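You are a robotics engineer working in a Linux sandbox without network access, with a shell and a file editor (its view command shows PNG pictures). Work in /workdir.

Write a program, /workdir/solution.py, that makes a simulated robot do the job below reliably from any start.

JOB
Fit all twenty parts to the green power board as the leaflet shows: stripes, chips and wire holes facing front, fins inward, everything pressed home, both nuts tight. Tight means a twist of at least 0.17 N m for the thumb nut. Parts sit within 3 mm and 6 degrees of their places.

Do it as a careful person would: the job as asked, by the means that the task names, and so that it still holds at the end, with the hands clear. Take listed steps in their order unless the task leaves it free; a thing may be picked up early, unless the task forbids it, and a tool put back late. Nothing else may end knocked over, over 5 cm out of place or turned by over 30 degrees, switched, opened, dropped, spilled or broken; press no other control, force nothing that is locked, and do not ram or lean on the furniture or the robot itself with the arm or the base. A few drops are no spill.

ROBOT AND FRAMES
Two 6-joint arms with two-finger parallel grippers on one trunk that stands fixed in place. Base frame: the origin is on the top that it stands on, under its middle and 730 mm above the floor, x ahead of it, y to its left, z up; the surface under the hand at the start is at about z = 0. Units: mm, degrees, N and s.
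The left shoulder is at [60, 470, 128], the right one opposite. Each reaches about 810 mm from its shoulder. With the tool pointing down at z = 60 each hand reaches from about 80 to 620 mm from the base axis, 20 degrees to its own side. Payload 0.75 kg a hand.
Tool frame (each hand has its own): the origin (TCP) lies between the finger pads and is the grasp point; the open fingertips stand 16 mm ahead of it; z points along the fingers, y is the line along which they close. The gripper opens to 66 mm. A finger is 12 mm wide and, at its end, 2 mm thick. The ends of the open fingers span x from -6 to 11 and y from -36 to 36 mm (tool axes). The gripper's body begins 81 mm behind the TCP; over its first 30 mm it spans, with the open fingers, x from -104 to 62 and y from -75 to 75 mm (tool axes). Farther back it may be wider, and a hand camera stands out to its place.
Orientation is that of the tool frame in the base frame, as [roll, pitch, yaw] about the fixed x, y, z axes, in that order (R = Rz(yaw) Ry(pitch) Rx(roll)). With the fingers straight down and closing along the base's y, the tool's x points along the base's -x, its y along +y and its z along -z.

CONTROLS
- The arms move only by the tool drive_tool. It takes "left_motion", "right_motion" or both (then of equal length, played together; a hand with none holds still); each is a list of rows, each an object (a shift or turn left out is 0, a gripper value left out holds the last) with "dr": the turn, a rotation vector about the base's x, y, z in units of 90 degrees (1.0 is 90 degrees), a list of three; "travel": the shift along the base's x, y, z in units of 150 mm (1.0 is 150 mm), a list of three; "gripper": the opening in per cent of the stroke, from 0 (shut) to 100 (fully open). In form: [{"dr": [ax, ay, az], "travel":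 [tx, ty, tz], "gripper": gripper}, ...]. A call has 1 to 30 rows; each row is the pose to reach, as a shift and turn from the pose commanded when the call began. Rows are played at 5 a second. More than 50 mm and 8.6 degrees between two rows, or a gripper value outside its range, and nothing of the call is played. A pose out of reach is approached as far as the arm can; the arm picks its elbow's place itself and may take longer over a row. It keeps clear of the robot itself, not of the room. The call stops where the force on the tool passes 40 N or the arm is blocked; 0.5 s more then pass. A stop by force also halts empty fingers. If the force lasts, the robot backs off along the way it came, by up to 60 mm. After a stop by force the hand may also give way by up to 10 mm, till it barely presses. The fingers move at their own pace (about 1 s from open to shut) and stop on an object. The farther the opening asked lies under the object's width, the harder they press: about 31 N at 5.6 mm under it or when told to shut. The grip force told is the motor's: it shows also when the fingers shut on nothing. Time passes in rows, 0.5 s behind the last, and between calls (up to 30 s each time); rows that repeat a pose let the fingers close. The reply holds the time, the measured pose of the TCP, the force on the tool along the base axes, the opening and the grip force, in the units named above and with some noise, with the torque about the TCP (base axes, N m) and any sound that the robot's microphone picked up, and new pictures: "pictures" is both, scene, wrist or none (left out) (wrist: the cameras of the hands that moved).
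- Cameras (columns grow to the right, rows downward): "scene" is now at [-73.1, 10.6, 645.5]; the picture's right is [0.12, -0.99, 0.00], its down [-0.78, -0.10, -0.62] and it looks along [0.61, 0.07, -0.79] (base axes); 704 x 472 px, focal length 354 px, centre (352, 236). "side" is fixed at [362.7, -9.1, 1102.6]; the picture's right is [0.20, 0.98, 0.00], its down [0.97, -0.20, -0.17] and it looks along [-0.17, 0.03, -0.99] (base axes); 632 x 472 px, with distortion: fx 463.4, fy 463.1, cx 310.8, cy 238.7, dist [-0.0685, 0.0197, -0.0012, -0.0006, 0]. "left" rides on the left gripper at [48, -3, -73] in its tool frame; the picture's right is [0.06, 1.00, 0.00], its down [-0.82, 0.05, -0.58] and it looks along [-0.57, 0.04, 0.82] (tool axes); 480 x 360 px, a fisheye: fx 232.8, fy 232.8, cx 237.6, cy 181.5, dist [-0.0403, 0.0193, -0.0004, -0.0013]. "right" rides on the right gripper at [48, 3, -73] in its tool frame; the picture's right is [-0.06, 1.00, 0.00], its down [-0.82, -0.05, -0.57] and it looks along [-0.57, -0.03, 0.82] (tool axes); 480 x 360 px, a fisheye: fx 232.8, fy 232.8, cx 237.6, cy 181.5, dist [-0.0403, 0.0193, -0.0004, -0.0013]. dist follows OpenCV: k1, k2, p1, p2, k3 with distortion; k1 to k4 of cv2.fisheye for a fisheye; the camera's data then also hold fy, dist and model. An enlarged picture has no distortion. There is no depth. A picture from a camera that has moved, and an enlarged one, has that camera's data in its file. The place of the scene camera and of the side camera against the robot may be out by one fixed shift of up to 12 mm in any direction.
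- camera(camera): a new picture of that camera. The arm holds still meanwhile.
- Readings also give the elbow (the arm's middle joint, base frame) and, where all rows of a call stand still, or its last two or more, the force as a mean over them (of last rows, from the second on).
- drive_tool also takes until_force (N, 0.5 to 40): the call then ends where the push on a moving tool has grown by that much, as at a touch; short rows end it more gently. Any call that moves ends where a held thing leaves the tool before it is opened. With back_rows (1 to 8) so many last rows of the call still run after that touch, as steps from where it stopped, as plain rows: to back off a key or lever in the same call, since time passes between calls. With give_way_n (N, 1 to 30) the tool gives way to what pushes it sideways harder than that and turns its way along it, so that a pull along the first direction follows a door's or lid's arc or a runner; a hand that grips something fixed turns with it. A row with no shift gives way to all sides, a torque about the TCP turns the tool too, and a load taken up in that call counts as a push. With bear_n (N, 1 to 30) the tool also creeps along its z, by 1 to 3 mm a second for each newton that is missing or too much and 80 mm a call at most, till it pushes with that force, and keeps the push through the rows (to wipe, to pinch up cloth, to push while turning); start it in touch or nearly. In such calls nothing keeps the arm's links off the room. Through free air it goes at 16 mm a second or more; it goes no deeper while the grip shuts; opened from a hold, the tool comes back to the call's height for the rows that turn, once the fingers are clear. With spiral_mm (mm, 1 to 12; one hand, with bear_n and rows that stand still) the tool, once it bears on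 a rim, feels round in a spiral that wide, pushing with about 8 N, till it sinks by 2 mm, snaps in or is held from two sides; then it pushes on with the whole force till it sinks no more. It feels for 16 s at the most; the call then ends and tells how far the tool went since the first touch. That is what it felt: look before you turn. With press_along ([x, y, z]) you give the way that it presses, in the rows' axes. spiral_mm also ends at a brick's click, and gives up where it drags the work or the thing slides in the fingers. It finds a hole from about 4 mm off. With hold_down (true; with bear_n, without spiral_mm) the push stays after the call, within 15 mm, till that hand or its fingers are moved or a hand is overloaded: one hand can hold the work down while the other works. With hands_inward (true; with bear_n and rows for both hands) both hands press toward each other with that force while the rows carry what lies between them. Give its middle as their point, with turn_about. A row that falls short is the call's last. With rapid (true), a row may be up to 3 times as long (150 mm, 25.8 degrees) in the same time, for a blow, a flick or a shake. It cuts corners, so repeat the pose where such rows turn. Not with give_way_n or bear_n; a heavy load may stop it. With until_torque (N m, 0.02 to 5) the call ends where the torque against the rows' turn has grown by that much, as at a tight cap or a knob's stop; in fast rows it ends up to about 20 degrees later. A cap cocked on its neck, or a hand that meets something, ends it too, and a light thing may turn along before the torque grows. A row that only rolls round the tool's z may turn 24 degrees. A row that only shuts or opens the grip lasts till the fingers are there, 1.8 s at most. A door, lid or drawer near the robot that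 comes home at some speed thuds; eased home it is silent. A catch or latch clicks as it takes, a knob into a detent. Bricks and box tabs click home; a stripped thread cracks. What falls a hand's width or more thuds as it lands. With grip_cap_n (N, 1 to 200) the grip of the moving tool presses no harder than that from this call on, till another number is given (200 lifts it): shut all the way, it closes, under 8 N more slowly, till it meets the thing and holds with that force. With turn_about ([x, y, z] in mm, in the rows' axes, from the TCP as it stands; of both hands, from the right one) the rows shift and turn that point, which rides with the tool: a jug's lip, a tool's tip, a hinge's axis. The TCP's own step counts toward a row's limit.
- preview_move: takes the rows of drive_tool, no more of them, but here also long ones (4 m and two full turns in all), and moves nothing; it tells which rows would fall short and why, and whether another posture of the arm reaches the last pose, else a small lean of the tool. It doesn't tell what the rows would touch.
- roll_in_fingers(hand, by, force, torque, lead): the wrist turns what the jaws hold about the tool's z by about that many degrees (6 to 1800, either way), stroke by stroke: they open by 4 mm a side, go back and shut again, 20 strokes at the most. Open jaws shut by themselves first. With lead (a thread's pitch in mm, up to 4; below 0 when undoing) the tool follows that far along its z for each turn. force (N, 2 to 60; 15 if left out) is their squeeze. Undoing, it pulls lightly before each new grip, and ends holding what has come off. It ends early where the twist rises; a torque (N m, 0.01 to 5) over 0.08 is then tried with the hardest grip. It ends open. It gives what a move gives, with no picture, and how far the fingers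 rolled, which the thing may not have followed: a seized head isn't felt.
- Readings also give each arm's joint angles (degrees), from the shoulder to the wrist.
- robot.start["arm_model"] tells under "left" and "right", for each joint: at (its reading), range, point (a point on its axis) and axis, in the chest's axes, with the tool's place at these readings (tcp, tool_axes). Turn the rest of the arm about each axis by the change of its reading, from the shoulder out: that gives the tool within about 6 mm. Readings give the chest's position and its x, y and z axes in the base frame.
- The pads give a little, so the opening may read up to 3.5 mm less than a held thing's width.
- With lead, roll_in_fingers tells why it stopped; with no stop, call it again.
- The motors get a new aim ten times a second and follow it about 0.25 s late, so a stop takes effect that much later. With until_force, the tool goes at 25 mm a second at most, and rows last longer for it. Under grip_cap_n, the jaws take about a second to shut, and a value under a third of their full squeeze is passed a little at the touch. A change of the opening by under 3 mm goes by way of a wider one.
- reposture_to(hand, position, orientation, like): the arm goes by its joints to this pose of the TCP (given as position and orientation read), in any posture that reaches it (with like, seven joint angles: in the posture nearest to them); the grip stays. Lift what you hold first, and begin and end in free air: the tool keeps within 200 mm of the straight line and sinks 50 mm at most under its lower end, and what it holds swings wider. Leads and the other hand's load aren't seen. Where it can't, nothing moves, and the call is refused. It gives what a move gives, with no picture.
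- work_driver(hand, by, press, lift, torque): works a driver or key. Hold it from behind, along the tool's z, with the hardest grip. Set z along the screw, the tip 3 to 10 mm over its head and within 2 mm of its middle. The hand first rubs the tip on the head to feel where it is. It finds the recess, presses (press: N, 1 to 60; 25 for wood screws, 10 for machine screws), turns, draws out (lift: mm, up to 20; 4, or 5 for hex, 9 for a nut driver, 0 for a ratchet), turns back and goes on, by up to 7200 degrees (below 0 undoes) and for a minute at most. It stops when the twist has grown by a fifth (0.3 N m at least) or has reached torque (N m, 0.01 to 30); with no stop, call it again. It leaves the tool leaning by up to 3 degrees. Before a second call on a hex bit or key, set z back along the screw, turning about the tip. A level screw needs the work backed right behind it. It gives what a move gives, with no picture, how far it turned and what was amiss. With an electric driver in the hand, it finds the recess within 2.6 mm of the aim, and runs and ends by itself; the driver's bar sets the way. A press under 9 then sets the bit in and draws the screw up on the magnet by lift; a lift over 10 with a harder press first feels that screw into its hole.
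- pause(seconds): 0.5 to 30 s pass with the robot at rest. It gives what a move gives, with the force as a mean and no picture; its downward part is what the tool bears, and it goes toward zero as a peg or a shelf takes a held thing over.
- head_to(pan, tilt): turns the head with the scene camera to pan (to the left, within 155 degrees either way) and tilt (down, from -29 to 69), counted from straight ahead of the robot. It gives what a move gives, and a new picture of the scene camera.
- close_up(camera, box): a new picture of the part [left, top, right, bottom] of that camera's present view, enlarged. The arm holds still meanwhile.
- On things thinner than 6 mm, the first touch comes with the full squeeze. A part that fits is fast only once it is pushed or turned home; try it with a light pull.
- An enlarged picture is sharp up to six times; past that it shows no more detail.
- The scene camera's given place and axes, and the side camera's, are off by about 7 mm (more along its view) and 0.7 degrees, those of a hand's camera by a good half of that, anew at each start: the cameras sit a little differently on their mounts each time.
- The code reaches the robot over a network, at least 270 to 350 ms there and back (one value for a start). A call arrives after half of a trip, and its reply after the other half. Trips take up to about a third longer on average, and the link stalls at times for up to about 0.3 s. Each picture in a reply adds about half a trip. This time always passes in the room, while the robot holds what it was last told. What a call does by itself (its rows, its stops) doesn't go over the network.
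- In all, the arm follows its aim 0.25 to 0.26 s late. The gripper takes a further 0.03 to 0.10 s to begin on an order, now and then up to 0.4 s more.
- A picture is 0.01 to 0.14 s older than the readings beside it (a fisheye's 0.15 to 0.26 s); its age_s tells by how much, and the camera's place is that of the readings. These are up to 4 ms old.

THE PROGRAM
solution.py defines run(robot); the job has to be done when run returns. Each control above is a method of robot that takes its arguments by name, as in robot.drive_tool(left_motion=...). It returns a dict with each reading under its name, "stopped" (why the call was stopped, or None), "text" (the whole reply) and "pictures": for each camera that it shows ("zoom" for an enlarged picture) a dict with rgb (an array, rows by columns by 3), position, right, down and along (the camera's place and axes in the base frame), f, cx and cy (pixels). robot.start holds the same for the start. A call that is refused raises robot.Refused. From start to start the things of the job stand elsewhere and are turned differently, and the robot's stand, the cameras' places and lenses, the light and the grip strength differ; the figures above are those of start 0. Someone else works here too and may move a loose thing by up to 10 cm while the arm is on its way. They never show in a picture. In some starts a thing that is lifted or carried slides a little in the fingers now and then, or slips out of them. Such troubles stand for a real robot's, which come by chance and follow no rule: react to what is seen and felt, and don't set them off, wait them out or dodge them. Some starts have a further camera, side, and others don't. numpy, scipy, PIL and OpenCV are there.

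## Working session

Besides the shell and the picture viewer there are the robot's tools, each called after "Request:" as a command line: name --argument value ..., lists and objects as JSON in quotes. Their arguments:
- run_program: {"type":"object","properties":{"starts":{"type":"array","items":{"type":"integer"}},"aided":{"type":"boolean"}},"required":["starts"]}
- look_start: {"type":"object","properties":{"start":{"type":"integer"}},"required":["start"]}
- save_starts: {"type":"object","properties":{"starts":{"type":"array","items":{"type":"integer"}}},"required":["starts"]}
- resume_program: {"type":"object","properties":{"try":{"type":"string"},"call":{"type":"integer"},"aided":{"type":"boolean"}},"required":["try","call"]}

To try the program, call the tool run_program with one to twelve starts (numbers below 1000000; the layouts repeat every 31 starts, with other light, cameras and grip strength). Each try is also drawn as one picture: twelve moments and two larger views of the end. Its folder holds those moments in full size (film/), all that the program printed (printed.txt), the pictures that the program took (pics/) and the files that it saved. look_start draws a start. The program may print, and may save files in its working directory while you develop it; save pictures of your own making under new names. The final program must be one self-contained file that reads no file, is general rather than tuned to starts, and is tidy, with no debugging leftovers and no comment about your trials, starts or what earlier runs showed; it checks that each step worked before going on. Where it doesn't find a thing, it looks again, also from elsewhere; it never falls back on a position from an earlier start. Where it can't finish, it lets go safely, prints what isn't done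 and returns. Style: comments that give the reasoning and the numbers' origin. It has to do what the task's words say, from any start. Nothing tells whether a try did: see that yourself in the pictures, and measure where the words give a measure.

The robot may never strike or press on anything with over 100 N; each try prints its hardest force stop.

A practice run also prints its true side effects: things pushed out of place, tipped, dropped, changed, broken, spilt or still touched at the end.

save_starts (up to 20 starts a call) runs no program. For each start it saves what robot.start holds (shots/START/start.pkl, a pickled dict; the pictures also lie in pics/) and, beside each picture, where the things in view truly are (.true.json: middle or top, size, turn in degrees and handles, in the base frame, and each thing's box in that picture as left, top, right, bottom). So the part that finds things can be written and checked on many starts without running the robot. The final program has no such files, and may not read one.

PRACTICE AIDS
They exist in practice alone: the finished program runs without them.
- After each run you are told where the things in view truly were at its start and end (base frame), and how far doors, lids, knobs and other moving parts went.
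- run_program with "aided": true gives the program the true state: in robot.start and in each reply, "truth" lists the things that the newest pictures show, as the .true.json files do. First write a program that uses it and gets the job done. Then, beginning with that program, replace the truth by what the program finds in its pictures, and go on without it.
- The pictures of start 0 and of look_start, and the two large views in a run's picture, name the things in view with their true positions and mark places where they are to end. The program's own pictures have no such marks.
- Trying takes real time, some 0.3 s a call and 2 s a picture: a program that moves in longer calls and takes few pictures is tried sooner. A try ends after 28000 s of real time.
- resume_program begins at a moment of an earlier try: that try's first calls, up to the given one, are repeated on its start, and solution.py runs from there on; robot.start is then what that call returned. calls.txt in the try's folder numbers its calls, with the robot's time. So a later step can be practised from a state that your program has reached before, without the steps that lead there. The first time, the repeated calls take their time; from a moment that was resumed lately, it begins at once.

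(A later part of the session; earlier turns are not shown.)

```bash
cd /workdir; cat src/b_see.py
```

```text
# ------------------------------------------------------------------------------------------------
# Finding modelled things in pictures
# ------------------------------------------------------------------------------------------------

def camera_pose(picture):
    T = np.eye(4)
    T[:3, :3] = Rotation.from_matrix(np.array([picture[k] for k in ('right', 'down', 'along')]).T).as_matrix()
    T[:3, 3] = picture['position']
    return T


class View:
    """A picture without distortion, and the pose that its camera is taken to have."""

    def __init__(self, picture, T):
        self.rgb = cv2.GaussianBlur(picture['rgb'].astype(np.float32), (0, 0), 0.7)
        self.f, self.centre, self.T = picture['f'], np.array([picture['cx'], picture['cy']]), T
        self.size = np.array(self.rgb.shape[1::-1])
        self.raw = picture['rgb']  #DBG

    def project(self, points):
        p = apply(inv(self.T), points)
        return self.f * p[..., :2] / np.maximum(p[..., 2:], 1.0) + self.centre

    def rays(self, pixels):
        d = np.c_[(pixels - self.centre) / self.f, np.ones(len(pixels))] @ self.T[:3, :3].T
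        return d / norm(d, axis=1)[:, None]

    def holds(self, pixels, margin=3):
        return ((pixels > margin) & (pixels < self.size - margin)).all(-1)

    def read(self, pixels):
        """Colours at a two-dimensional array of places; a pixel's middle lies at .5."""
        return cv2.remap(self.rgb, (pixels - 0.5).astype(np.float32), None, cv2.INTER_CUBIC,
                         borderMode=cv2.BORDER_REPLICATE)


def tint(rgb):
    """Log colour, with brightness counting little: it changes with shade, the hue hardly does."""
    logs = np.log(np.maximum(rgb, 0) + 12)
    return logs - 0.6 * logs.mean(-1, keepdims=True)


class Trace:
    """Points on the edges of `things` that the view should show, and the edges found near them."""

    def __init__(self, view, things, others, spacing=4.0, most=900):
        self.view = view
        eye, ends, self.source = view.T[:3, 3], [], []
        for shape, T in things:
            towards = apply(inv(T), eye) - shape.points[shape.ends[:, 0]]
            lit = (shape.faces * towards[:, None]).sum(2) > 0
            shown = shape.ends[(lit[:, 0] != lit[:, 1]) | (shape.sharp & lit.all(1))]
            ends.append(apply(T, shape.points)[shown])
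            self.source.append(shown)
        ends = np.vstack(ends)
        depth = apply(inv(view.T), ends.mean(1))[:, 2]
        pixels = view.project(ends)
        seen = (depth > 20) & (pixels.max(1) > 0).all(1) & (pixels.min(1) < view.size).all(1)
        across = np.cross(ends[:, 1] - ends[:, 0], (ends.mean(1) - eye) / norm(ends.mean(1) - eye, axis=1)[:, None])
        lengths = np.r_[0, np.cumsum(seen * norm(across, axis=1) * view.f / np.maximum(depth, 20))]
        marks = np.arange(spacing / 2, lengths[-1], spacing)
        edge = np.searchsorted(lengths, marks) - 1
        share = (marks - lengths[edge]) / (lengths[edge + 1] - lengths[edge])
        direction = ends[edge, 1] - ends[edge, 0]
        points = ends[edge, 0] + share[:, None] * direction
        pixels = view.project(points)
        along = view.project(points + 1e-3 * direction) - pixels
        normals = along[:, ::-1] * (1, -1) / np.maximum(norm(along, axis=1), 1e-12)[:, None]
        keep = np.nonzero(view.holds(pixels))[0]
        sides = np.vstack([pixels[keep] + s * normals[keep] for s in (0, -1, 1)])
        distance, colour, _ = cast(things + others, eye, view.rays(sides))
        free = np.nonzero(distance[:len(keep)] > norm(points[keep] - eye, axis=1) - 0.3)[0]
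        free = free[np.linspace(0, len(free) - 1, min(most, len(free))).astype(int)]
        keep, colour = keep[free], colour.reshape(3, -1, 3)[:, free]
        self.points, self.pixels, self.normals = points[keep], pixels[keep], normals[keep]
        self.edge, self.share = edge[keep], share[keep]
        self.contrast = tint(colour[2]) - tint(colour[1])

    def slopes(self, pivot):
        """How far each point moves across its edge, in pixels, per unit of a step made at `pivot`."""
        local = apply(inv(pivot), self.points)
        moved = [self.view.project(apply(pivot @ step(0.01 * e), local)) for e in np.eye(6)]
        return np.stack([((m - self.pixels) * self.normals).sum(1) / 0.01 for m in moved], 1)

    def measure(self, reach, folds=True):
        """Offsets and weights of the likeliest edges within `reach` pixels of each point.

        Folds within one colour are faint and would be drawn to a stronger edge next to them, so
        they are of use only once the pose is nearly right.
        """
        s = np.arange(-reach - 3, reach + 4.0)
        line = self.pixels[:, None] + s[:, None] * self.normals[:, None]
        aside = self.normals[:, None, ::-1] * (1, -1)
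        rgb = sum(self.view.read(line + t * aside) for t in (-1.5, 0, 1.5)) / 3
        rise = norm(rgb[:, 3:-1] - rgb[:, 1:-3], axis=2)
        left, mid, right = rise[:, :-2], rise[:, 1:-1], rise[:, 2:]
        peak = (mid > left) & (mid >= right) & self.view.holds(line[:, 3:-3], 1)
        offset = s[3:-3] + 0.5 * (left - right) / np.minimum(left - 2 * mid + right, -1e-6)
        strength = (mid / (rgb[:, 3:-3].mean(2) + 40)) ** 2
        # An edge between two known colours has to change the right way; a fold may change either way.
        change = tint(rgb[:, 5:-1]) - tint(rgb[:, 1:-5])
        contrast = np.nan_to_num(self.contrast)[:, None]
        agree = (change * contrast).sum(2) / (norm(change, axis=2) * norm(contrast, axis=2) + 1e-6)
        known = norm(contrast, axis=2) > 0.05
        self.sure = known[:, 0] | np.isnan(self.contrast[:, 0])
        trust = np.where(known, np.clip(0.35 + 0.8 * agree, 0.03, 1), np.where(self.sure[:, None], 0.7, 0.3 * folds))
        weight = peak * trust * strength / (strength + 0.12 ** 2)
        best = np.argsort(-weight, axis=1)[:, :5 + int(reach) // 8]
        return np.take_along_axis(offset * peak, best, 1), np.take_along_axis(weight, best, 1)


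def match(slopes, offsets, weights, blur, starts, stiffness, centre):
    """Moves each of the steps `starts` to where the edges agree best; gives them and their scores.

    Each point is drawn to the found edges within about `blur` pixels; a spring of the given
    stiffness ties the step to `centre`. Neighbouring points err together, so they count a fraction.
    """
    steps, count = starts, 0.3
    for _ in range(4):
        gap = offsets - (steps @ slopes.T)[..., None]
        pull = weights * np.exp(-0.5 * (gap / blur) ** 2)
        total = pull.sum(2) + 0.15
        hold = count * pull.sum(2) / total / blur ** 2
        information = np.einsum('hn,ni,nj->hij', hold, slopes, slopes, optimize=True) + stiffness
        force = count * ((pull * gap).sum(2) / total / blur ** 2) @ slopes - (steps - centre) @ stiffness
        steps = steps + np.linalg.solve(information, force[..., None])[..., 0]
    spring = 0.5 * np.einsum('hi,ij,hj->h', steps - centre, stiffness, steps - centre)
    return steps, count * np.log(total / 0.15).sum(1) - spring, information


class Fit:
    """Shifts and turns `things` as one until their edges lie on those in the views.

    `sigma` is how far they may be off, as a step (mm, degrees) made at the pose `pivot`. The result
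    has `move` (to multiply their poses with), `step`, `error` (its standard deviations), `count`
    (the edge points in view) and `quality` (the share of them that the picture bears out).
    """

    def __init__(self, views, things, others, pivot, sigma):
        sigma = np.array(sigma, float)
        stiffness = np.diag(sigma ** -2.0)
        self.step, self.error, self.move = np.zeros(6), sigma, np.eye(4)
        self.count = self.quality = self.score = 0
        random = np.random.default_rng(0)
        for stage in range(4):
            moved = [(shape, self.move @ T) for shape, T in things]
            self.traces = [Trace(view, moved, others, most=(350, 500, 900, 900)[stage]) for view in views]
            self.traces = [t for t in self.traces if len(t.points) > 8]
            if not self.traces:
                return
            slopes = np.vstack([t.slopes(self.move @ pivot) for t in self.traces])
            width = (1.0, 0.25, 0.0, 0.0)[stage]
            doubt = np.percentile(norm(slopes * sigma, axis=1), 80) * width
            found = [t.measure(int(np.clip(2.5 * doubt, 5, 90)), folds=stage == 3) for t in self.traces]
            offsets, weights = (np.vstack(f) for f in zip(*found))
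            steps, blur = np.zeros((1, 6)), max(doubt / 4, (1.5, 1.5, 1.5, 0.9)[stage])
            if width:
                # Try many steps drawn from the doubt, and follow the most promising ones.
                steps = np.vstack([steps, random.normal(size=(1500, 6)) * sigma * width])
                grid = np.arange(-100, 101.0)
                table = (weights[:, None] * np.exp(-0.5 * ((offsets[:, None] - grid[:, None]) / blur) ** 2)).sum(2)
                at = np.clip((steps @ slopes.T).round().astype(int) + 100, 0, 200)
                scores = np.log(table + 0.15)[np.arange(len(slopes)), at].sum(1)
                steps = steps[np.r_[0, np.argsort(-scores)[:24]]]
            while True:
                steps, scores, information = match(slopes, offsets, weights, blur, steps, stiffness, -self.step)
                best = np.argsort(-scores)[:max(4, len(steps) * 2 // 3)]
                steps, scores, information = steps[best], scores[best], information[best]
                if blur <= (2.5, 1.2, 0.8, 0.6)[stage]:
                    break
                blur *= 0.65
            self.step = unstep(step(self.step) @ step(steps[0]))
            self.move = pivot @ step(self.step) @ inv(pivot)
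        sure = np.concatenate([t.sure for t in self.traces])
        gap = offsets - (slopes @ steps[0])[:, None]
        self.borne = (weights * (np.abs(gap) < 1.2)).max(1) > 0.25
        self.count, self.quality = sure.sum(), self.borne[sure].sum() / max(sure.sum(), 1)
        self.error, self.score = np.sqrt(np.diag(inv(information[0]))), scores[0]


def find(view, things, pivot, reach, yaws, grain, ground=(), cover=()):
    """Rough search for `things` within `reach` of `pivot`, turned about it by any of `yaws`.

    The picture is redrawn as seen from above on the plane of the pivot, at `grain` mm a pixel, and
    compared by colour with the model drawn the same way, on a rim of `ground`; what `cover` hides is
    left out. Gives (misfit, move) pairs, the best first.
    """
    eye, origin = view.T[:3, 3], pivot[:3, 3]
    corners = np.vstack([apply(T, shape.points) for shape, T in things])
    cast_down = eye + (corners - eye) * ((origin[2] - eye[2]) / (corners[:, 2:] - eye[2]))
    half = min(int(norm(cast_down - origin, axis=1).max() / grain) + 4, 80)
    shift = int(reach / grain)

    def plane(n):
        x, y = np.mgrid[-n:n + 1, -n:n + 1] * grain
        return origin + np.stack([x, y, 0 * x], -1)

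    pixels = view.project(plane(half + shift))
    hidden = cast(cover, eye, view.rays(pixels.reshape(-1, 2)))[2].reshape(pixels.shape[:2]) >= 0
    seen = cv2.erode((view.holds(pixels) & ~hidden).astype(np.float32), np.ones((3, 3)))
    image = cv2.GaussianBlur(tint(view.read(pixels)), (0, 0), 0.6) * seen[..., None]
    rays = plane(half).reshape(-1, 3) - eye
    rays /= norm(rays, axis=1)[:, None]
    results = []
    for yaw in yaws:
        turn = pose(*origin, yaw) @ pose(*-origin)
        _, colour, which = cast([(shape, turn @ T) for shape, T in things] + list(ground), eye, rays)
        mask = ((which >= 0) & (which < len(things))).reshape(2 * half + 1, -1).astype(np.float32)
        if ground:
            mask = cv2.dilate(mask, np.ones((7, 7))) * (which >= 0).reshape(mask.shape)
        model = (np.nan_to_num(tint(colour)).reshape(*mask.shape, 3) * mask[..., None]).astype(np.float32)

        def total(a, b):
            return cv2.matchTemplate(a.astype(np.float32), b.astype(np.float32), cv2.TM_CCORR)

        # Mean squared difference over the pixels in view, less most of what a colour cast explains.
        count = total(seen, mask)
        square = total((image ** 2).sum(2), mask) - 2 * total(image, model) + total(seen, (model ** 2).sum(2))
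        count_safe = np.maximum(count, 1)
        bias = sum((total(image[..., c], mask) - total(seen, model[..., c])) ** 2 for c in range(3))
        misfit = (square - 0.7 * bias / count_safe) / count_safe
        misfit[count < max(0.6 * count.max(), 1)] = np.inf
        i, j = np.unravel_index(np.argmin(misfit), misfit.shape)
        results.append((misfit[i, j], pose((i - shift) * grain, (j - shift) * grain) @ turn))
    return sorted(results, key=lambda r: r[0])


class Surprise:
    """Which of a grid of pixels look more like a lost thing than like the `known` things.

    `before` is an earlier view from the same place and the things that have left it since; it
    explains what has no model. `gain` holds one map for each of the thing's colours.
    """

    def __init__(self, view, pixels, shape, known, before=None):
        eye, self.rays = view.T[:3, 3], view.rays(pixels.reshape(-1, 2))
        self.distance, expected, _ = cast(known, eye, self.rays)
        seen = tint(view.read(pixels)).reshape(-1, 3)
        plain = (expected == FOAM).all(1) | (expected == GREEN).all(1)
        seen -= np.nanmedian((seen - tint(expected))[plain if plain.sum() > 200 else slice(None)], 0)
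        unlike = np.nan_to_num(norm(seen - tint(expected), axis=1), nan=1.0)
        if before:
            earlier, gone = before
            change = seen - tint(earlier.read(earlier.project(eye + 500 * self.rays).reshape(pixels.shape))).reshape(-1, 3)
            change = norm(change - np.median(change, 0), axis=1)
            unlike = np.where(cast(gone, eye, self.rays)[2] >= 0, unlike, np.minimum(unlike, change))
        self.palette = np.unique(shape.colours, axis=0)
        misfit = norm(seen[:, None] - tint(self.palette), axis=2)
        gain = np.minimum(unlike, 0.5)[:, None] - np.minimum(misfit, 0.5)
        self.gain = (gain * view.holds(pixels, 0).reshape(-1, 1)).reshape(*pixels.shape[:2], -1)


def spots(view, shape, known, before=None, count=5):
    """The points on the known things in front of which the lost thing is likeliest seen."""
    pixels = np.stack(np.meshgrid(*(np.arange(1.0, size, 2) for size in view.size)), -1)
    surprise = Surprise(view, pixels, shape, known, before)
    points = (view.T[:3, 3] + surprise.rays * np.minimum(surprise.distance, 1e4)[:, None]).reshape(*pixels.shape[:2], 3)
    radius = shape.radius * view.f / np.median(surprise.distance) / 2
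    gain = np.maximum(surprise.gain.max(2), -0.1) * np.isfinite(surprise.distance).reshape(pixels.shape[:2])
    gain = cv2.GaussianBlur(gain, (0, 0), 0.3 * radius)
    for _ in range(count):
        i, j = np.unravel_index(np.argmax(gain), gain.shape)
        if gain[i, j] < 0.03:
            return
        yield points[i, j]
        gain[norm(pixels - pixels[i, j], axis=2) < 3 * radius] = 0


def guesses(view, shape, ways, spot, ground, known, before=None, count=8):
    """The likeliest poses of a thing seen in front of the point `spot` that lies at the height `ground`.

    Each way to lie is drawn at every 15 degrees and shifted over the picture.
    """
    eye, half, shift = view.T[:3, 3], 15, 13
    centre = view.project(spot)

    def on_ray(pixel, height):
        ray = view.rays(pixel[None])[0]
        return eye + ray * (height - eye[2]) / ray[2]

    def grid(n):
        return centre + grain * np.stack(np.meshgrid(*[np.arange(-n, n + 1)] * 2), -1)

    distance = norm(on_ray(centre, ground + 12) - eye)
    grain = 1.15 * shape.radius * view.f / distance / half
    surprise = Surprise(view, grid(half + shift), shape, known, before)
    # A known thing that stands in front may hide it.
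    hidden = (surprise.distance < distance - shape.radius / 2).reshape(*surprise.gain.shape[:2], 1)
    gain = np.where(hidden, np.maximum(surprise.gain, 0), surprise.gain)
    windows = np.lib.stride_tricks.sliding_window_view(gain, (2 * half + 1, 2 * half + 1), (0, 1))
    windows, rays, found = windows.reshape((2 * shift + 1) ** 2, -1), view.rays(grid(half).reshape(-1, 2)), []
    for (way, rests), yaw in itertools.product(ways, range(0, 360, 15)):
        height = ground + apply(way, shape.middle)[2]
        colour = cast([(shape, pose(*on_ray(centre, height)[:2], ground, yaw) @ way)], eye, rays)[1]
        scores = windows @ (colour == surprise.palette[:, None]).all(2).ravel()
        pixel = grid(shift).reshape(-1, 2)[np.argmax(scores)]
        found.append((scores.max() * (1.0 if rests else 0.92), pose(*on_ray(pixel, height)[:2], ground, yaw) @ way))
    best = []
    for _, T in sorted(found, key=lambda f: -f[0])[:300]:
        # Of poses that differ little, or only by the thing's own likeness to itself, the first will do.
        if len(best) < count and all(unlikeness(shape, T, other) > 0.12 * shape.radius for other in best):
            best.append(T)
    return best


def unlikeness(shape, A, B):
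    """How far the corners of a thing's solids at pose A lie from the nearest of their colour at pose B."""
    groups = [np.vstack([s.points for s in shape.solids if s.colour == colour]) for colour in {s.colour for s in shape.solids}]
    return max(cdist(apply(A, points), apply(B, points)).min(1).mean() for points in groups)
```

```bash
cd /workdir; cat src/c_models.py
```

```text
# ------------------------------------------------------------------------------------------------
# The kit. Sizes were measured from enlarged pictures taken from several sides. The board's frame
# lies in the middle of its top face, x to the back and y to the left. A part's frame lies in the
# middle of the face that it stands on, and is parallel to the board's once the part is fitted.
# ------------------------------------------------------------------------------------------------

GREEN, FOAM, TABLE = (40, 92, 58), (105, 140, 168), (68, 108, 94)
WHITE, BLACK, HOLE, STEEL = (200, 205, 205), (36, 36, 40), (12, 12, 14), (145, 152, 165)
YELLOW, BLUE, NAVY, RED = (185, 165, 35), (35, 75, 160), (38, 46, 85), (150, 42, 48)
LIME, BROWN, BRASS, COPPER = (48, 140, 70), (128, 64, 40), (120, 100, 25), (150, 95, 50)


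# Where the pins of each kind of part stand, and so its holes in the board.
PINS = {'relay': [(6, 11), (-6, 11), (0, -11)], 'film': [(0, -13.5), (0, 13.5)], 'striped': [(-5, 0), (5, 0)],
        'small': list(itertools.product((-10, 10), (-8, 8))), 'large': list(itertools.product((-17, 17), (-15, 15))),
        'choke': [(0, -12), (0, 12)], 'sink': [(0, -36), (0, 36)]}


def pins(kind):
    return [turned([(P('pin.r', 1.1), 0), (P('pin.r', 1.1), -5), (0.4, -6)], STEEL, sides=16).moved(pose(x, y)) for x, y in PINS[kind]]


def tongue(half_x, half_y, colour):
    return [box(half_x, half_y, (-8, 0), colour)]


def relay():
    return [box(P('relay.x', 10), P('relay.y', 15), (0, P('relay.h', 22)), BLACK, P('relay.b', 1))]


def film_capacitor():
    return [box(P('film.x', 7.5), P('film.y', 16), (0, P('film.h', 25)), YELLOW, P('film.b', 1))]


def large_transformer():
    top = P('lT.h', 44)
    return [box(P('lT.bx', 20), P('lT.by', 20), (0, P('lT.bh', 4)), BLACK, P('lT.bb', 0.6)),
            box(P('lT.x', 9), P('lT.y', 26.7), (P('lT.z', 4), top - 0.2), BLACK, P('lT.b', 1)),
            box(P('lT.tx', 6), P('lT.ty', 27), (4, top), YELLOW, 0.2),
            box(P('lT.cx', 22), P('lT.cy', 18), (P('lT.c0', 11), P('lT.c1', 36)), YELLOW, P('lT.cb', 4))]


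def small_transformer():
    top = P('sT.h', 25)
    return [box(P('sT.bx', 12.5), P('sT.by', 11), (0, P('sT.bh', 3)), BLACK, P('sT.bb', 0.6)),
            box(P('sT.x', 5.5), P('sT.y', 13.2), (P('sT.z', 3), top - 0.2), BLACK, P('sT.b', 1)),
            box(P('sT.tx', 3.5), P('sT.ty', 13.5), (3, top), BLUE, 0.2),
            box(P('sT.cx', 12), P('sT.cy', 9), (P('sT.c0', 7), P('sT.c1', 20)), BLUE, P('sT.cb', 2.5))]


def choke():
    r, w, b, inner = P('chk.r', 17.8), P('chk.w', 9), P('chk.b', 1.5), P('chk.i', 7)
    loop = [(r, w - b), (r - b, w), (inner + b, w), (inner, w - b)]
    wire = Solid([(x, j * P('chk.t', 0.7), k * z) for x, z in loop for j in (-1, 1) for k in (-1, 1)], COPPER)
    ring = [wire.moved(pose(yaw=P('chk.a', 0) * 3 + k * 360 / 22)) for k in range(22)]
    ring.append(turned([(P('chk.cr', 16.3), k * P('chk.cw', 7.5)) for k in (-1, 1)], (60, 115, 75), traced=False))
    return [box(P('chk.bx', 10), P('chk.by', 16), (0, P('chk.bh', 3)), WHITE, P('chk.bb', 0.6)),
            *[s.moved(pose(0, 0, P('chk.z', 21), pitch=90)) for s in ring]]


def striped_capacitor():
    r, h, b, s = P('cap.r', 15), P('cap.h', 45), P('cap.b', 1.2), P('cap.s', 26)
    stripe = [(r + 0.1, P('cap.s0', 3)), (r + 0.1, h - b), (r - b + 0.1, h + 0.05)]
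    return [turned([(r, 0), (r, h - b), (r - b, h)], NAVY),
            turned(stripe, WHITE, start=180 - s, end=180 + s, sides=8),
            flat(np.vstack([arc(r - b + 0.1, h + 0.05, 180 - s, 180 + s, 8), [(-1, 0, h + 0.05)]]), WHITE),
            disc(0, 0, h + 0.06, P('cap.d', 11.5), (170, 174, 184), 2)]


def heat_sink():
    """Fins towards -x; the two transistors sit on the back."""
    y, h, back = P('hs.y', 45), P('hs.h', 42), P('hs.back', 12)
    return [box((P('hs.front', -12), back), y, (h - 1.2, h), STEEL, 0.3),
            box((-12, back), y, (0, h - 1.3), STEEL, traced=False),
            *[box((back, P('hs.tx', 16.5)), (k * P('hs.t0', 14), k * P('hs.t1', 30)), (P('hs.tz0', 10), P('hs.tz1', 31)),
                  BLACK, 0.6) for k in (-1, 1)]]


def fan():
    side = P('fan.w', 7.5)
    hubs = [disc(0, 0, side, P('fan.hub', 8), WHITE).moved(pose(0, 0, 25, roll=r)) for r in (-90, 90)]
    return [box(P('fan.x', 25), side, (0, P('fan.h', 50)), BLACK), *hubs]


def clamp_bar():
    h = P('bar.h', 9)
    return [box(P('bar.x', 20), P('bar.y', 46), (0, h), BROWN),
            *[disc(0, k * P('bar.hy', 30), h, P('bar.hr', 3), HOLE) for k in (-1, 1)]]


def thumb_nut():
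    r, h, b = P('nut.r', 11.2), P('nut.h', 16), P('nut.b', 0.6)
    return [turned([(r, P('nut.z', 6)), (r, h - b), (r - b, h)], BLACK),
            turned([(P('nut.n', 6), 0), (P('nut.n', 6), 6)], BLACK, traced=False),
            disc(0, 0, h, P('nut.hole', 3), HOLE)]


def fuse():
    """Its frame lies in the middle of its axis."""
    r, end, cap = P('fuse.r', 5.1), P('fuse.l', 19), P('fuse.c', 10.5)
    caps = [turned([(r, k * cap), (r, k * (end - 0.9)), (r - 0.9, k * end)], STEEL) for k in (-1, 1)]
    tube = turned([(P('fuse.t', 4.9), -cap), (P('fuse.t', 4.9), cap)], (200, 195, 175))
    return [s.moved(pose(roll=90)) for s in (tube, *caps)]


def terminal_block():
    x, h = P('term.x', 7), P('term.h', 16)
    wires = [patch(0, k * P('term.p', 7.6), x, P('term.wh', 3), P('term.ww', 2.5), HOLE).moved(pose(0, 0, P('term.wz', 6), pitch=-90))
             for k in (-1, 0, 1)]
    screws = [disc(P('term.sx', 0), k * P('term.p', 7.6), h + P('term.sz', 0.3), P('term.sr', 2.3), STEEL) for k in (-1, 0, 1)]
    return [box(x, P('term.y', 12.5), (0, h), LIME, P('term.b', 0.8)), *wires, *screws]


def blue_card():
    t = P('card.t', 0.8)
    return [box(t, P('blue.y', 25), (0, P('blue.h', 30)), BLUE, 0.2),
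            box((P('card.cx', -3.3), -t), (P('blue.c0', -6), P('blue.c1', 14)), (P('blue.cz0', 12), P('blue.cz1', 20)), BLACK, 0.5)]


def red_card():
    t = P('card.t', 0.8)
    return [box(t, P('red.y', 19), (0, P('red.h', 30)), RED, 0.2),
            box((P('card.cx', -3.3), -t), (P('red.c0', -5), P('red.c1', 11)), (P('red.cz0', 12), P('red.cz1', 20)), BLACK, 0.5)]


def board():
    solids = [box(P('pcb.x', 100), P('pcb.y', 140), (-1.6, 0), GREEN),
              box(106, 146, (-10, -2), (60, 62, 68), traced=False),
              box(118, 158, (-20, -10), (105, 112, 125), traced=False)]
    line = P('pcb.line', 0.3)

    def pads(x, y, places):
        for dx, dy in places:
            solids.extend([disc(x + dx, y + dy, 0, P('pcb.ring', 3), (165, 170, 170), 3), disc(x + dx, y + dy, 0, P('pcb.hole', 1.55), HOLE, 4)])

    def printed(x, y, half_x, half_y, places):
        solids.extend([patch(x, y, 0, half_x + line, half_y + line, WHITE), patch(x, y, 0, half_x - line, half_y - line, GREEN, 2)])
        pads(x, y, places)

    for y in (115, 73, 31, -11):
        r = P('pcb.capr', 16)
        solids += [disc(-70, y, 0, r + line, WHITE),
                   flat(arc(r - line, 0, -P('pcb.capa', 125), P('pcb.capa', 125), 32) + (-70, y, 0), GREEN, 2)]
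        pads(-70, y, PINS['striped'])
    for y in (100, 42):
        printed(-22, y, P('pcb.fx', 8.5), P('pcb.fy', 17), PINS['film'])
    for x in (26, 74):
        printed(x, 60, P('pcb.hx', 13), P('pcb.hy', 46), PINS['sink'])
    printed(-12, -16, P('pcb.sx', 13.5), P('pcb.sy', 14.5), PINS['small'])
    printed(62, -36, P('pcb.lx', 23), P('pcb.ly', 28), PINS['large'])
    printed(74, -109, P('pcb.cx', 12), P('pcb.cy', 19), PINS['choke'])
    printed(28, -109, P('pcb.rx', 11), P('pcb.ry', 16), PINS['relay'])
    for y in (P('post.y0', 30), P('post.y1', 90)):
        r, h, s, top = P('post.r', 4), P('post.h', 40), P('post.s', 2.5), P('post.top', 62)
        solids += [s.moved(pose(P('post.x', 50), y)) for s in (
            turned([(r, 0), (r, h)], BRASS, sides=6), turned([(s, h), (s, top - s), (0.7 * s, top - 0.3 * s), (0.1, top)], WHITE, sides=16))]
    for k in (-1, 1):
        x0, x1, x2, y0, y1, h = P('g.x0', 18), P('g.x1', 25.5), P('g.x2', 28.5), P('g.y0', 8), P('g.y1', 11), P('g.h', 14)
        walls = [box((k * x1, k * x2), y1, (0, h), WHITE, P('g.b', 0.7))]
        walls += [box((k * x0, k * x1), (j * y0, j * y1), (0, h), WHITE, P('g.b', 0.7)) for j in (-1, 1)]
        solids += [s.moved(pose(P('g.x', 50), P('g.y', 124))) for s in walls]

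    def socket(x, y, half_x, half_y, height, wall_x, wall_y, colour):
        solids.extend([box((x - half_x, x + half_x), (y - half_y, y + half_y), (0, height), colour),
                       patch(x, y, height, half_x - wall_x, half_y - wall_y, np.array(colour) * 0.4)])

    socket(P('sb.x', -14), P('sb.y', -100), P('s.hx', 5), P('sb.hy', 26), P('s.h', 8), P('s.wx', 3.5), P('s.wy', 4), WHITE)
    socket(P('sr.x', -47), P('sr.y', -94), P('s.hx', 5), P('sr.hy', 20), P('s.h', 8), P('s.wx', 3.5), P('s.wy', 4), WHITE)
    socket(P('st.x', -79), P('st.y', -118), P('st.hx', 8), P('st.hy', 13), P('st.h', 9), P('st.wx', 3), P('st.wy', 3), LIME)
    for k in (-1, 1):
        y0, y1, h = P('cl.y0', 11.5), P('cl.y1', 17.5), P('cl.h', 13)
        clip = [box((j * P('cl.x0', 5.3), j * P('cl.x1', 7.3)), (k * y0, k * y1), (0, h), BRASS, 0.4) for j in (-1, 1)]
        clip += [box(6, (k * y0, k * y1), (0, P('cl.z', 3)), BRASS),
                 box(P('cl.sx', 3), (k * P('cl.s0', 19.6), k * P('cl.s1', 21.6)), (0, P('cl.sh', 10)), BRASS, 0.4)]
        solids += [s.moved(pose(P('cl.x', -79), P('cl.y', -65))) for s in clip]
    for k in (-1, 1):
        solids.append(box(11, (k * 136, k * 158), (-10, P('knob.h', 12)), RED, traced=False))
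    return solids


def finger():
    """The finger on the tool's +y side with the grip shut: a wedge that meets the other at its tip."""
    tip = [(P('f.near', 7.3), 0, 16), (P('f.far', -2.4), 0, 16)]
    root = [(x, y, -25) for x in (P('f.nx', 16), P('f.fx', -16.5)) for y in (P('f.ny', 4), P('f.oy', 18))]
    knuckle = turned([(12, 6.5), (12, 28)], BLACK, traced=False, sides=16).moved(pose(13.5, 0, -49, roll=-90))
    shank = Solid([(x, y, z) for x, y0, z in ((16.5, 3.3, -24), (-17, 3.3, -24), (21, 6, -60), (-30, 6, -55), (21, 6, -80), (-21, 6, -80))
                   for y in (y0, 20 if z > -30 else 36)], BLACK, traced=False)
    return [Solid(tip + root, BLACK), knuckle, shank]


def finger_pair(opening):
    right = finger()
    left = [s.moved(np.diag([1, -1, 1, 1.0])) for s in right]
    return [s.moved(pose(y=opening / 2)) for s in right] + [s.moved(pose(y=-opening / 2)) for s in left]


def gripper_body():
    """What stands behind the fingers: the body as the robot's data give it, and the camera."""
    return [box((-104, 62), 75, (-111, -81), BLACK), box((32, 76), 23, (-105, -62), BLACK)]


def mat(half_x, half_y):
    """Its frame lies in the middle of the foam's top face."""
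    return [box(half_x, half_y, (P('mat.z', -10), 0), FOAM), box(half_x, half_y, (-14, P('mat.z', -10)), BLACK, traced=False)]


def table():
    """As much of its top as the hands reach, in the base frame."""
    return [box((60, 640), 600, (-20, 0), TABLE, traced=False)]
```

```bash
cd /workdir; cat src/d_arm.py
```

```text
# ------------------------------------------------------------------------------------------------
# One arm. Its readings lie up to 25 mm and 7 degrees from the truth, but steadily so: the hand's
# camera measures the difference, and it is kept as an error of the joint angles.
# ------------------------------------------------------------------------------------------------

JOINTS = [0, 1, 3, 4, 5, 6]                    # the third of the seven readings never moves
DOWN = pose(yaw=180, roll=180)                 # fingers down, closing along y, camera in front
TIPS = pose(2.5, 0, 16)                        # the middle between the fingertips, in the tool frame
FULL_OPENING = 66.0
WIDE = (80, 10, 400, 330)                      # the part of a hand's picture that looks past the fingers
# Friction stops each joint this far short of its aim (the shoulder's share grows with the reach),
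# and the arm's weight pulls the joints off their aims by about the second set of angles.
PLAY, PLAY_PER_MM = np.array([0.1, 0.3, 0.4, 0.2, 0.25, 0.2]), np.array([0, 0.0015, 0, 0, 0, 0])
USUAL_SAG = np.array([0, 0.7, 0.55, -0.1, -0.2, 0])
# The joints' springs in N mm per square degree, so that force x (mm per degree) / this is degrees.
STIFFNESS = np.array([13.0, 80.0, 70.0, 10.0, 11.0, 3.2])


class Link:
    """The robot, with its newest readings."""

    def __init__(self, robot):
        self.robot, self.reading = robot, robot.start
        self.heard = ''           # sounds since this was last emptied

    def call(self, name, **arguments):
        reply = getattr(self.robot, name)(**arguments)
        if 'left_position' in reply:
            self.reading = reply
        self.heard += str(reply.get('heard', ''))
        dbg_call(name, arguments, reply)  #DBG
        return reply

    def close_up(self, camera, pixels, size, least):
        """An enlarged picture that holds the pixels, at least `least` wide."""
        middle = (pixels.min(0) + pixels.max(0)) / 2
        half = np.minimum(np.maximum(np.ptp(pixels, axis=0), least), size) / 2
        middle = np.clip(middle, half, size - half)
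        frame = [int(round(v)) for v in np.r_[middle - half, middle + half]]
        return self.call('close_up', camera=camera, box=frame)['pictures']['zoom']


@functools.lru_cache(maxsize=64)
def fingers(opening):
    return Shape(finger_pair(opening))


@functools.lru_cache(maxsize=64)
def hand_skin(opening):
    wedges, knuckles, shanks = (finger_pair(opening)[k::3] for k in range(3))
    return np.vstack([skin(wedges, 10), skin(knuckles, 1), skin(shanks, 3), skin(gripper_body(), 6)])


def blend(samples, q):
    """A smooth blend of (joint angles, value) samples that passes through the last one."""
    if not samples:
        return np.zeros(6)
    seen, values = (np.array(v) for v in zip(*samples[-60:]))

    def likeness(a, b, width):
        return np.exp(-0.5 * (((a[:, None] - b) / (width * np.array([1, 1, 1, 1, 1, 2]))) ** 2).sum(2))

    weights = np.linalg.solve(4 + likeness(seen, seen, 45) + 0.1 * np.eye(len(seen)), values)
    here, last = (4 + likeness(np.array([q, seen[-1]]), seen, 45)) @ weights
    return here + (values[-1] - last) * likeness(q[None], seen[-1:], 25)[0, 0]


class Arm:
    def __init__(self, link, side):
        self.link, self.side = link, side
        start = link.reading
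        model, chest = start['arm_model'][side], np.array(start['chest position'])
        self.rest, self.limits = np.array(model['at'])[JOINTS], np.array(model['range'])[JOINTS]
        self.points, self.axes = np.array(model['point'])[JOINTS] + chest, np.array(model['axis'])[JOINTS]
        self.axes /= norm(self.axes, axis=1)[:, None]
        self.rest_tool = pose(*(np.array(model['tcp']) + chest))
        self.rest_tool[:3, :3] = Rotation.from_matrix(np.array(model['tool_axes']).T).as_matrix()
        self.lens = {k: v for k, v in start['pictures'][side].items() if k != 'rgb'}
        self.lens_size = np.array(start['pictures'][side]['rgb'].shape[1::-1])
        self.mount = inv(self.read()) @ camera_pose(self.lens)
        self.fixes = []           # (joint angles as read, their error) of each look
        self.sag, self.sags = USUAL_SAG, []      # as it is now, and (joint angles, sag) at earlier stops
        self.command = pose(*self.get('position') + (0, 0, 3)) @ DOWN    # as far as the rows tell
        self.adrift = False       # whether a stop has left the command unsure
        self.held = None          # (shape, pose in the tool frame) of what the fingers hold

    # Kinematics

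    def forward(self, q, jacobian=False):
        T, axes, points = np.eye(4), [], []
        for axis, point, angle in zip(self.axes, self.points, q - self.rest):
            axes.append(T[:3, :3] @ axis)
            points.append(apply(T, point))
            turn = step(np.r_[point, axis * angle])
            turn[:3, 3] -= turn[:3, :3] @ point
            T = T @ turn
        T = T @ self.rest_tool
        if jacobian:
            return T, np.r_[np.radians(np.cross(axes, T[:3, 3] - points)).T, np.transpose(axes)]
        return T

    def solve(self, T, q=None):
        """Joint angles for a pose, from a guess or in the usual posture; None if there are none."""
        if q is None:
            heading = np.degrees(np.arctan2(*(T[1::-1, 3] - self.points[0, 1::-1])))
            sense = np.sign(self.axes[0, 2])
            q = np.array([sense * heading, 10, 90, 0, 70, sense * wrap(heading - yaw_of(T @ DOWN))])
        for _ in range(40):
            now, jacobian = self.forward(q, True)
            miss = np.r_[T[:3, 3] - now[:3, 3], unstep(T @ inv(now))[3:]]
            if norm(miss) < 1e-3:
                return np.r_[q[:5], wrap(q[5])]
            change = np.linalg.solve(jacobian, miss)
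            q = q + change * min(1, 15 / np.abs(change).max())
        return None

    def get(self, name):
        return np.array(self.link.reading[f'{self.side}_{name}'])

    def read(self):
        return pose(*self.get('position'), *self.get('orientation')[::-1])

    def joints(self):
        q = self.get('joint angles')[JOINTS]
        exact = self.solve(self.read(), q)
        return q if exact is None else exact

    def error(self, q):
        return blend(self.fixes, q)

    def tool(self):
        """Where the tool truly is, as far as is known."""
        q = self.joints()
        return self.forward(q + self.error(q))

    def aim(self, T):
        """The joint readings at which the tool truly has the pose T; None if it's out of reach."""
        true = self.solve(T)
        if true is None:
            return None
        q = true - self.error(true - self.error(true))
        inside = (q > self.limits[:, 0] + 2) & (q < self.limits[:, 1] - 2)
        return q if inside.all() else None

    # Moves

    def rows(self, path):
        return [{'travel': ((T[:3, 3] - self.command[:3, 3]) / 150).tolist(),
                 'dr': (unstep(T @ inv(self.command))[3:] / 90).tolist()} for T in path]

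    def drive(self, path, opening=None, **options):
        """Commands a list of poses, five a second."""
        for first in range(0, len(path), 25):
            rows = self.rows(path[first:first + 25])
            if opening is not None:
                rows[0]['gripper'] = float(np.clip(100 * opening / FULL_OPENING, 0, 100))
            reply = self.link.call('drive_tool', **{self.side + '_motion': rows}, **options)
            self.command = path[first + len(rows) - 1]
            # A stop leaves the arm slack where it is; a search that ran out leaves it pulling sideways.
            if reply['stopped'] or 'spiral_mm' in options or any('out of reach' in key for key in reply):
                self.command, self.adrift = self.forward(self.joints() - self.sag), True
                if not reply['stopped']:
                    self.regain_command()
                break
        return reply

    def regain_command(self):
        """Rows only tell changes. A move to a pose given in full makes the command known again."""
        T = self.forward(self.joints() - self.sag)
        turn = Rotation.from_matrix(T[:3, :3]).as_euler('xyz', degrees=True)
        try:
            self.link.call('reposture_to', hand=self.side, position=T[:3, 3].tolist(), orientation=turn.tolist(),
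                           like=self.get('joint angles').tolist())
        except self.link.robot.Refused:
            return
        self.command, self.adrift = T, False

    def commanded(self):
        q = self.solve(self.command, self.joints())
        return self.joints() if q is None else q

    def between(self, q0, q1, share):
        """A pose on the straight way. The hand turns as its joints would, so the wrist can't wind past its stop."""
        T = self.forward(q0 + share * (q1 - q0))
        T[:3, 3] = (1 - share) * self.forward(q0)[:3, 3] + share * self.forward(q1)[:3, 3]
        return T

    def line(self, q0, q1, pace):
        """Rows from q0 to q1 that start and end gently, at most `pace` mm and 8 degrees apart."""
        marks = [self.between(q0, q1, s) for s in np.linspace(0, 1, 9)]
        angle = 8 * max(norm(unstep(b @ inv(a))[3:]) for a, b in zip(marks, marks[1:]))
        count = int(np.ceil(1.3 * max(norm(marks[-1][:3, 3] - marks[0][:3, 3]) / pace, angle / 8, 0.1)))
        return [self.between(q0, q1, 0.5 * t + 0.5 * t * t * (3 - 2 * t)) for t in np.arange(1, count + 1) / count]

    def needed(self, T):
        q = self.aim(T)
        if q is None:
            raise Trouble('out of reach')
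        return q

    def clears_itself(self, T):
        """Whether the hand can come down on T without meeting the arm's own base."""
        outward = np.r_[T[:2, 3] - self.points[0, :2], 0]
        if norm(outward) > 280:
            return True
        # The command may lie some millimetres lower and nearer than the pose that it brings about.
        joints = [self.aim(pose(*(shift - 5 * outward / norm(outward))) @ T) for shift in ((0, 0, 105), (0, 0, 50), (0, 0, -6))]
        if any(q is None for q in joints):
            return False
        path = self.line(self.commanded(), joints[0], 45)[::4] + [self.forward(q) for q in joints]
        reply = self.link.call('preview_move', **{self.side + '_motion': self.rows(path)})
        return not any('fall short' in key for key in reply)

    def lead(self, q, change):
        """What a command needs beyond the angles q for the joints to go on the way of `change`."""
        reach = norm(self.forward(q)[:2, 3] - self.points[0, :2])
        return np.clip(change / 0.1, -1, 1) * (PLAY + PLAY_PER_MM * reach) - self.sag

    def move(self, T, opening=None, pace=45.0, free=True):
        """Goes straight to the true pose T.

        The first row takes up the joints' play, so that all of them set off together. A short move
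        through `free` air shows how far the sag was misjudged.
        """
        if free and self.adrift:
            self.regain_command()
        q0, q1 = self.joints(), self.needed(T)
        early, late = self.solve(self.between(q0, q1, 0.05), q0), self.solve(self.between(q0, q1, 0.95), q1)
        if early is None or late is None:
            raise Trouble('out of reach')
        start = q0 + self.lead(q0, 20 * (early - q0))
        far = np.abs(q1 - q0)[:3].max() > 15
        if far:
            self.sags.append((q0, self.sag))
            weights = [np.exp(-0.5 * (norm((q - q1)[1:3]) / 15) ** 2) for q, _ in self.sags]
            self.sag = np.average([USUAL_SAG] + [sag for _, sag in self.sags], 0, [0.1] + weights)
        path = self.line(self.commanded(), start, 45) + self.line(start, q1 + self.lead(q1, 20 * (q1 - late)), pace)
        reply = self.drive(path + path[-1:] * int(far), opening)
        if free and not far and not reply['stopped']:
            self.sag = self.sag + 0.5 * np.minimum(np.abs(q1 - q0) / 0.1, 1) * np.clip(self.joints() - q1, -0.6, 0.6)
        note('    moved', unstep(inv(T @ DOWN) @ self.tool() @ DOWN), 'sag', self.sag, 'far' if far else '')  #DBG
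        return reply

    def press(self, T, force, point):
        """Bears down, at a point in the tool frame, on what holds the tool at the true pose T.

        Each joint is bent by just what that force asks of it, so that nothing is pushed sideways.
        """
        q = self.needed(T)
        tool, jacobian = self.forward(q, True)
        lever = apply(tool, point) - tool[:3, 3]
        sinking = -(jacobian[2] + np.radians(np.cross(jacobian[3:].T, lever)[:, 2]))
        downward = np.linalg.solve(jacobian, [0, 0, -3, 0, 0, 0])
        path = self.line(self.commanded(), q + self.lead(q, downward) + force * sinking / STIFFNESS, 5)
        return self.drive(path + path[-1:] * 2)

    def slacken(self, opening=None):
        """Takes the command back to where the arm is."""
        path = self.line(self.commanded(), self.joints() - self.sag, 8)
        return self.drive(path + path[-1:] * (1 if opening is None else 2), opening)

    def roll(self, angle, pace=20.0, **options):
        """Turns the last joint alone, clockwise from above for a positive angle."""
        turns = np.linspace(0, angle, int(np.ceil(abs(angle) / pace)) + 1)[1:]
        return self.drive([self.command @ pose(yaw=a) for a in turns], **options)

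    def grip(self, opening, **options):
        return self.drive([self.command], opening, **options)

    # Looks

    def view(self, points=None):
        """A picture of the hand's camera: a wide one, or an enlarged one of points in the tool frame."""
        if points is None:
            pixels = np.reshape(WIDE, (2, 2))
        else:
            p = apply(inv(self.mount), points)
            radius = np.hypot(p[:, 0], p[:, 1])[:, None] + 1e-9
            pixels = self.lens['f'] * p[:, :2] / radius * np.arctan2(radius, p[:, 2:]) + (self.lens['cx'], self.lens['cy'])
            pixels = np.clip(np.vstack([pixels - 12, pixels + 12]), WIDE[:2], WIDE[2:])
        picture = self.link.close_up(self.side, pixels, self.lens_size, 80)
        return View(picture, self.tool() @ self.mount)

    def carried(self, tool):
        """The fingers and what they hold, for the tool at a given pose."""
        things = [(fingers(round(float(self.get('opening')))), tool)]
        return things + ([(self.held[0], tool @ self.held[1])] if self.held else [])

    def measure_mount(self):
        """The camera sits some millimetres off its stated place; the fingertips show by how much.

        A look at another opening has to bear the result out.
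        """
        for count, opening in enumerate((40, 26, 48, 32)):
            self.grip(opening)
            view = self.view(apply(TIPS, [(x, y, z) for x in (-15, 15) for y in (-40, 40) for z in (0, -30)]))
            view.T = self.mount
            tips = Shape(finger_pair(float(self.get('opening'))))
            fit = Fit([view], [(tips, np.eye(4))], [], self.mount, [4, 4, 5, 0.15, 0.15, 0.3])
            dbg_fit('mount', fit, view)  #DBG
            if fit.quality > 0.6:
                agrees = count and norm(fit.step[:3]) < 1.5
                self.mount = self.mount @ step(-fit.step / 2) if agrees else inv(fit.move) @ self.mount
                if agrees:
                    return
        raise Trouble('the fingers are not seen')

    def take_bearings(self, things, pivot):
        """Looks at things whose poses are known and learns where the tool is. Gives the picture."""
        view, q = self.view(), self.joints()
        cover = self.carried(view.T @ inv(self.mount))
        near = self.fixes and np.abs(q - self.fixes[-1][0]).max() < 15
        doubts = [[1.5, 1.5, 2, 0.7, 0.7, 0.7]] if near else []
        fit, move = None, np.eye(4)
        for doubt in doubts + ([[4, 4, 4, 1.5, 1.5, 1.5]] if self.fixes else []):
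            fit = Fit([view], things, cover, pivot, doubt)
            if fit.quality > 0.65:
                break
        if not fit or fit.quality <= 0.65:
            for _, rough in find(view, things, pivot, 45, range(-9, 10, 3), 1.8, cover=cover)[:3]:
                other = Fit([view], [(shape, rough @ T) for shape, T in things], cover, rough @ pivot, [3, 3, 9, 3, 3, 2.5])
                if not fit or other.quality > fit.quality:
                    fit, move = other, rough
                if fit.quality > 0.65:
                    break
        dbg_fit('bearings', fit, view, unstep(inv(pivot) @ fit.move @ move @ pivot))  #DBG
        if fit.quality < 0.5 or fit.count < 60:
            return None
        view.T = inv(fit.move @ move) @ view.T
        true = self.solve(view.T @ inv(self.mount), q)
        if true is None:
            return None
        self.fixes.append((q, wrap(true - q)))
        return view
```

```bash
cd /workdir; cat src/e_kit.py
```

```text
# ------------------------------------------------------------------------------------------------
# The twenty parts, in the leaflet's order
# ------------------------------------------------------------------------------------------------

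BOARD_HEIGHT, MAT_HEIGHT = 22.0, 14.0          # top faces of the board and of the foam, over the table


class Trouble(Exception):
    """A step didn't work."""


def pinch(width, turn, z, x=0.0):
    """A width between the fingers and where it is: the middle, with y the line along which they close."""
    return width, pose(x, 0, z, turn)


def grip_at(frame, lean):
    """The tool's pose for a pinch. Leaning towards its camera, the hand reaches farther."""
    return frame @ pose(pitch=-lean) @ DOWN @ inv(TIPS)


class Part:
    """One part and how it is handled.

    side     the arm that handles it, which is also its mat's side
    rest     its pose on its mat, as the kit is packed
    place    its pose on the board
    pinches  where it is held for fitting, the best first; low, since it can pivot between the fingers
    travel   how far it goes down from the first touch to its place
    snaps    whether it is heard to snap in
    stop     how far over its place it comes to rest when pressed: a nut is screwed down the rest
    """

    def __init__(self, name, solids, side, rest, place, pinches, travel=6.0, snaps=False, stop=0.0):
        self.name, self.shape, self.side, self.rest, self.place = name, Shape(solids), side, rest, place
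        self.pinches, self.travel, self.snaps, self.stop = pinches, travel, snaps, stop
        self.top = self.shape.points[:, 2].max()
        self.T, self.state = None, 'loose'


def kit():
    film = [pinch(32, 0, 9), pinch(15, 90, 9)]
    nut = [pinch(23, turn, 6) for turn in (135, 90, 0, 45)]
    cap = [pinch(30, turn, 12) for turn in (90, 60, 120, 30, 150, 0)]
    card = [pinch(5, 90, 20, x=-1.6)]          # on the chip
    caps = [(-95.3, 0, -11), (-31.4, 180, 31), (32.3, 90, 73), (96.1, 0, 115)]
    return [
        Part('relay', relay(), 'right', pose(-78, -81), pose(28, -109), [pinch(30, 0, 8), pinch(20, 90, 8)]),
        Part('small transformer', small_transformer(), 'right', pose(-12, -84.5), pose(-12, -16),
             [pinch(27, 0, 11), pinch(24, 90, 11)]),
        Part('right film capacitor', film_capacitor(), 'left', pose(-37, 25.5), pose(-22, 42), film),
        Part('left film capacitor', film_capacitor(), 'left', pose(-37, 94.6), pose(-22, 100), film),
        Part('terminal block', terminal_block(), 'right', pose(-78, -4), pose(-80, -118, 10),
             [pinch(24, 0, 5), pinch(14, 90, 5)], 8, True),
        Part('fuse', fuse(), 'right', pose(-78, 77, 12), pose(-82, -64, 9.2), [pinch(9.6, 90, -4)], 7, True),
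        Part('ring choke', choke(), 'right', pose(66, -52, yaw=-90), pose(74, -109), [pinch(18, 90, 10)]),
        Part('large transformer', large_transformer(), 'right', pose(66, 36), pose(62, -36), [pinch(41.5, 90, 21)]),
        Part('fan', fan(), 'left', pose(93, -71, yaw=-90), pose(50, 125), [pinch(50, 90, 24), pinch(15, 0, 28)], 17.5),
        Part('rear heat sink', heat_sink(), 'left', pose(21.2, 65.5), pose(74, 60), [pinch(24, 90, 24)]),
        Part('front heat sink', heat_sink(), 'left', pose(21.2, -65.5), pose(26, 60, yaw=180), [pinch(24, 90, 24)]),
        Part('clamp bar', clamp_bar(), 'left', pose(93, 50), pose(50, 60, 42), [pinch(40, 90, 2.5)], 20.5),
        Part('right thumb nut', thumb_nut(), 'left', pose(-37, -99), pose(50, 30, 51), nut, 11.5, stop=4.5),
        Part('left thumb nut', thumb_nut(), 'left', pose(-37, -39), pose(50, 90, 51), nut, 11.5, stop=4.5),
        *[Part(f'striped capacitor {k + 1}', striped_capacitor(), 'left', pose(-98, y, yaw=yaw), pose(-70, to), cap, 6.5, True)
          for k, (y, yaw, to) in enumerate(caps)],
        Part('red card', red_card(), 'right', pose(-14, -12.2, yaw=180), pose(-47, -94, 10), card, 8, True),
        Part('blue card', blue_card(), 'right', pose(-10.4, 72.2), pose(-14, -100, 10), card, 8, True),
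    ]
```

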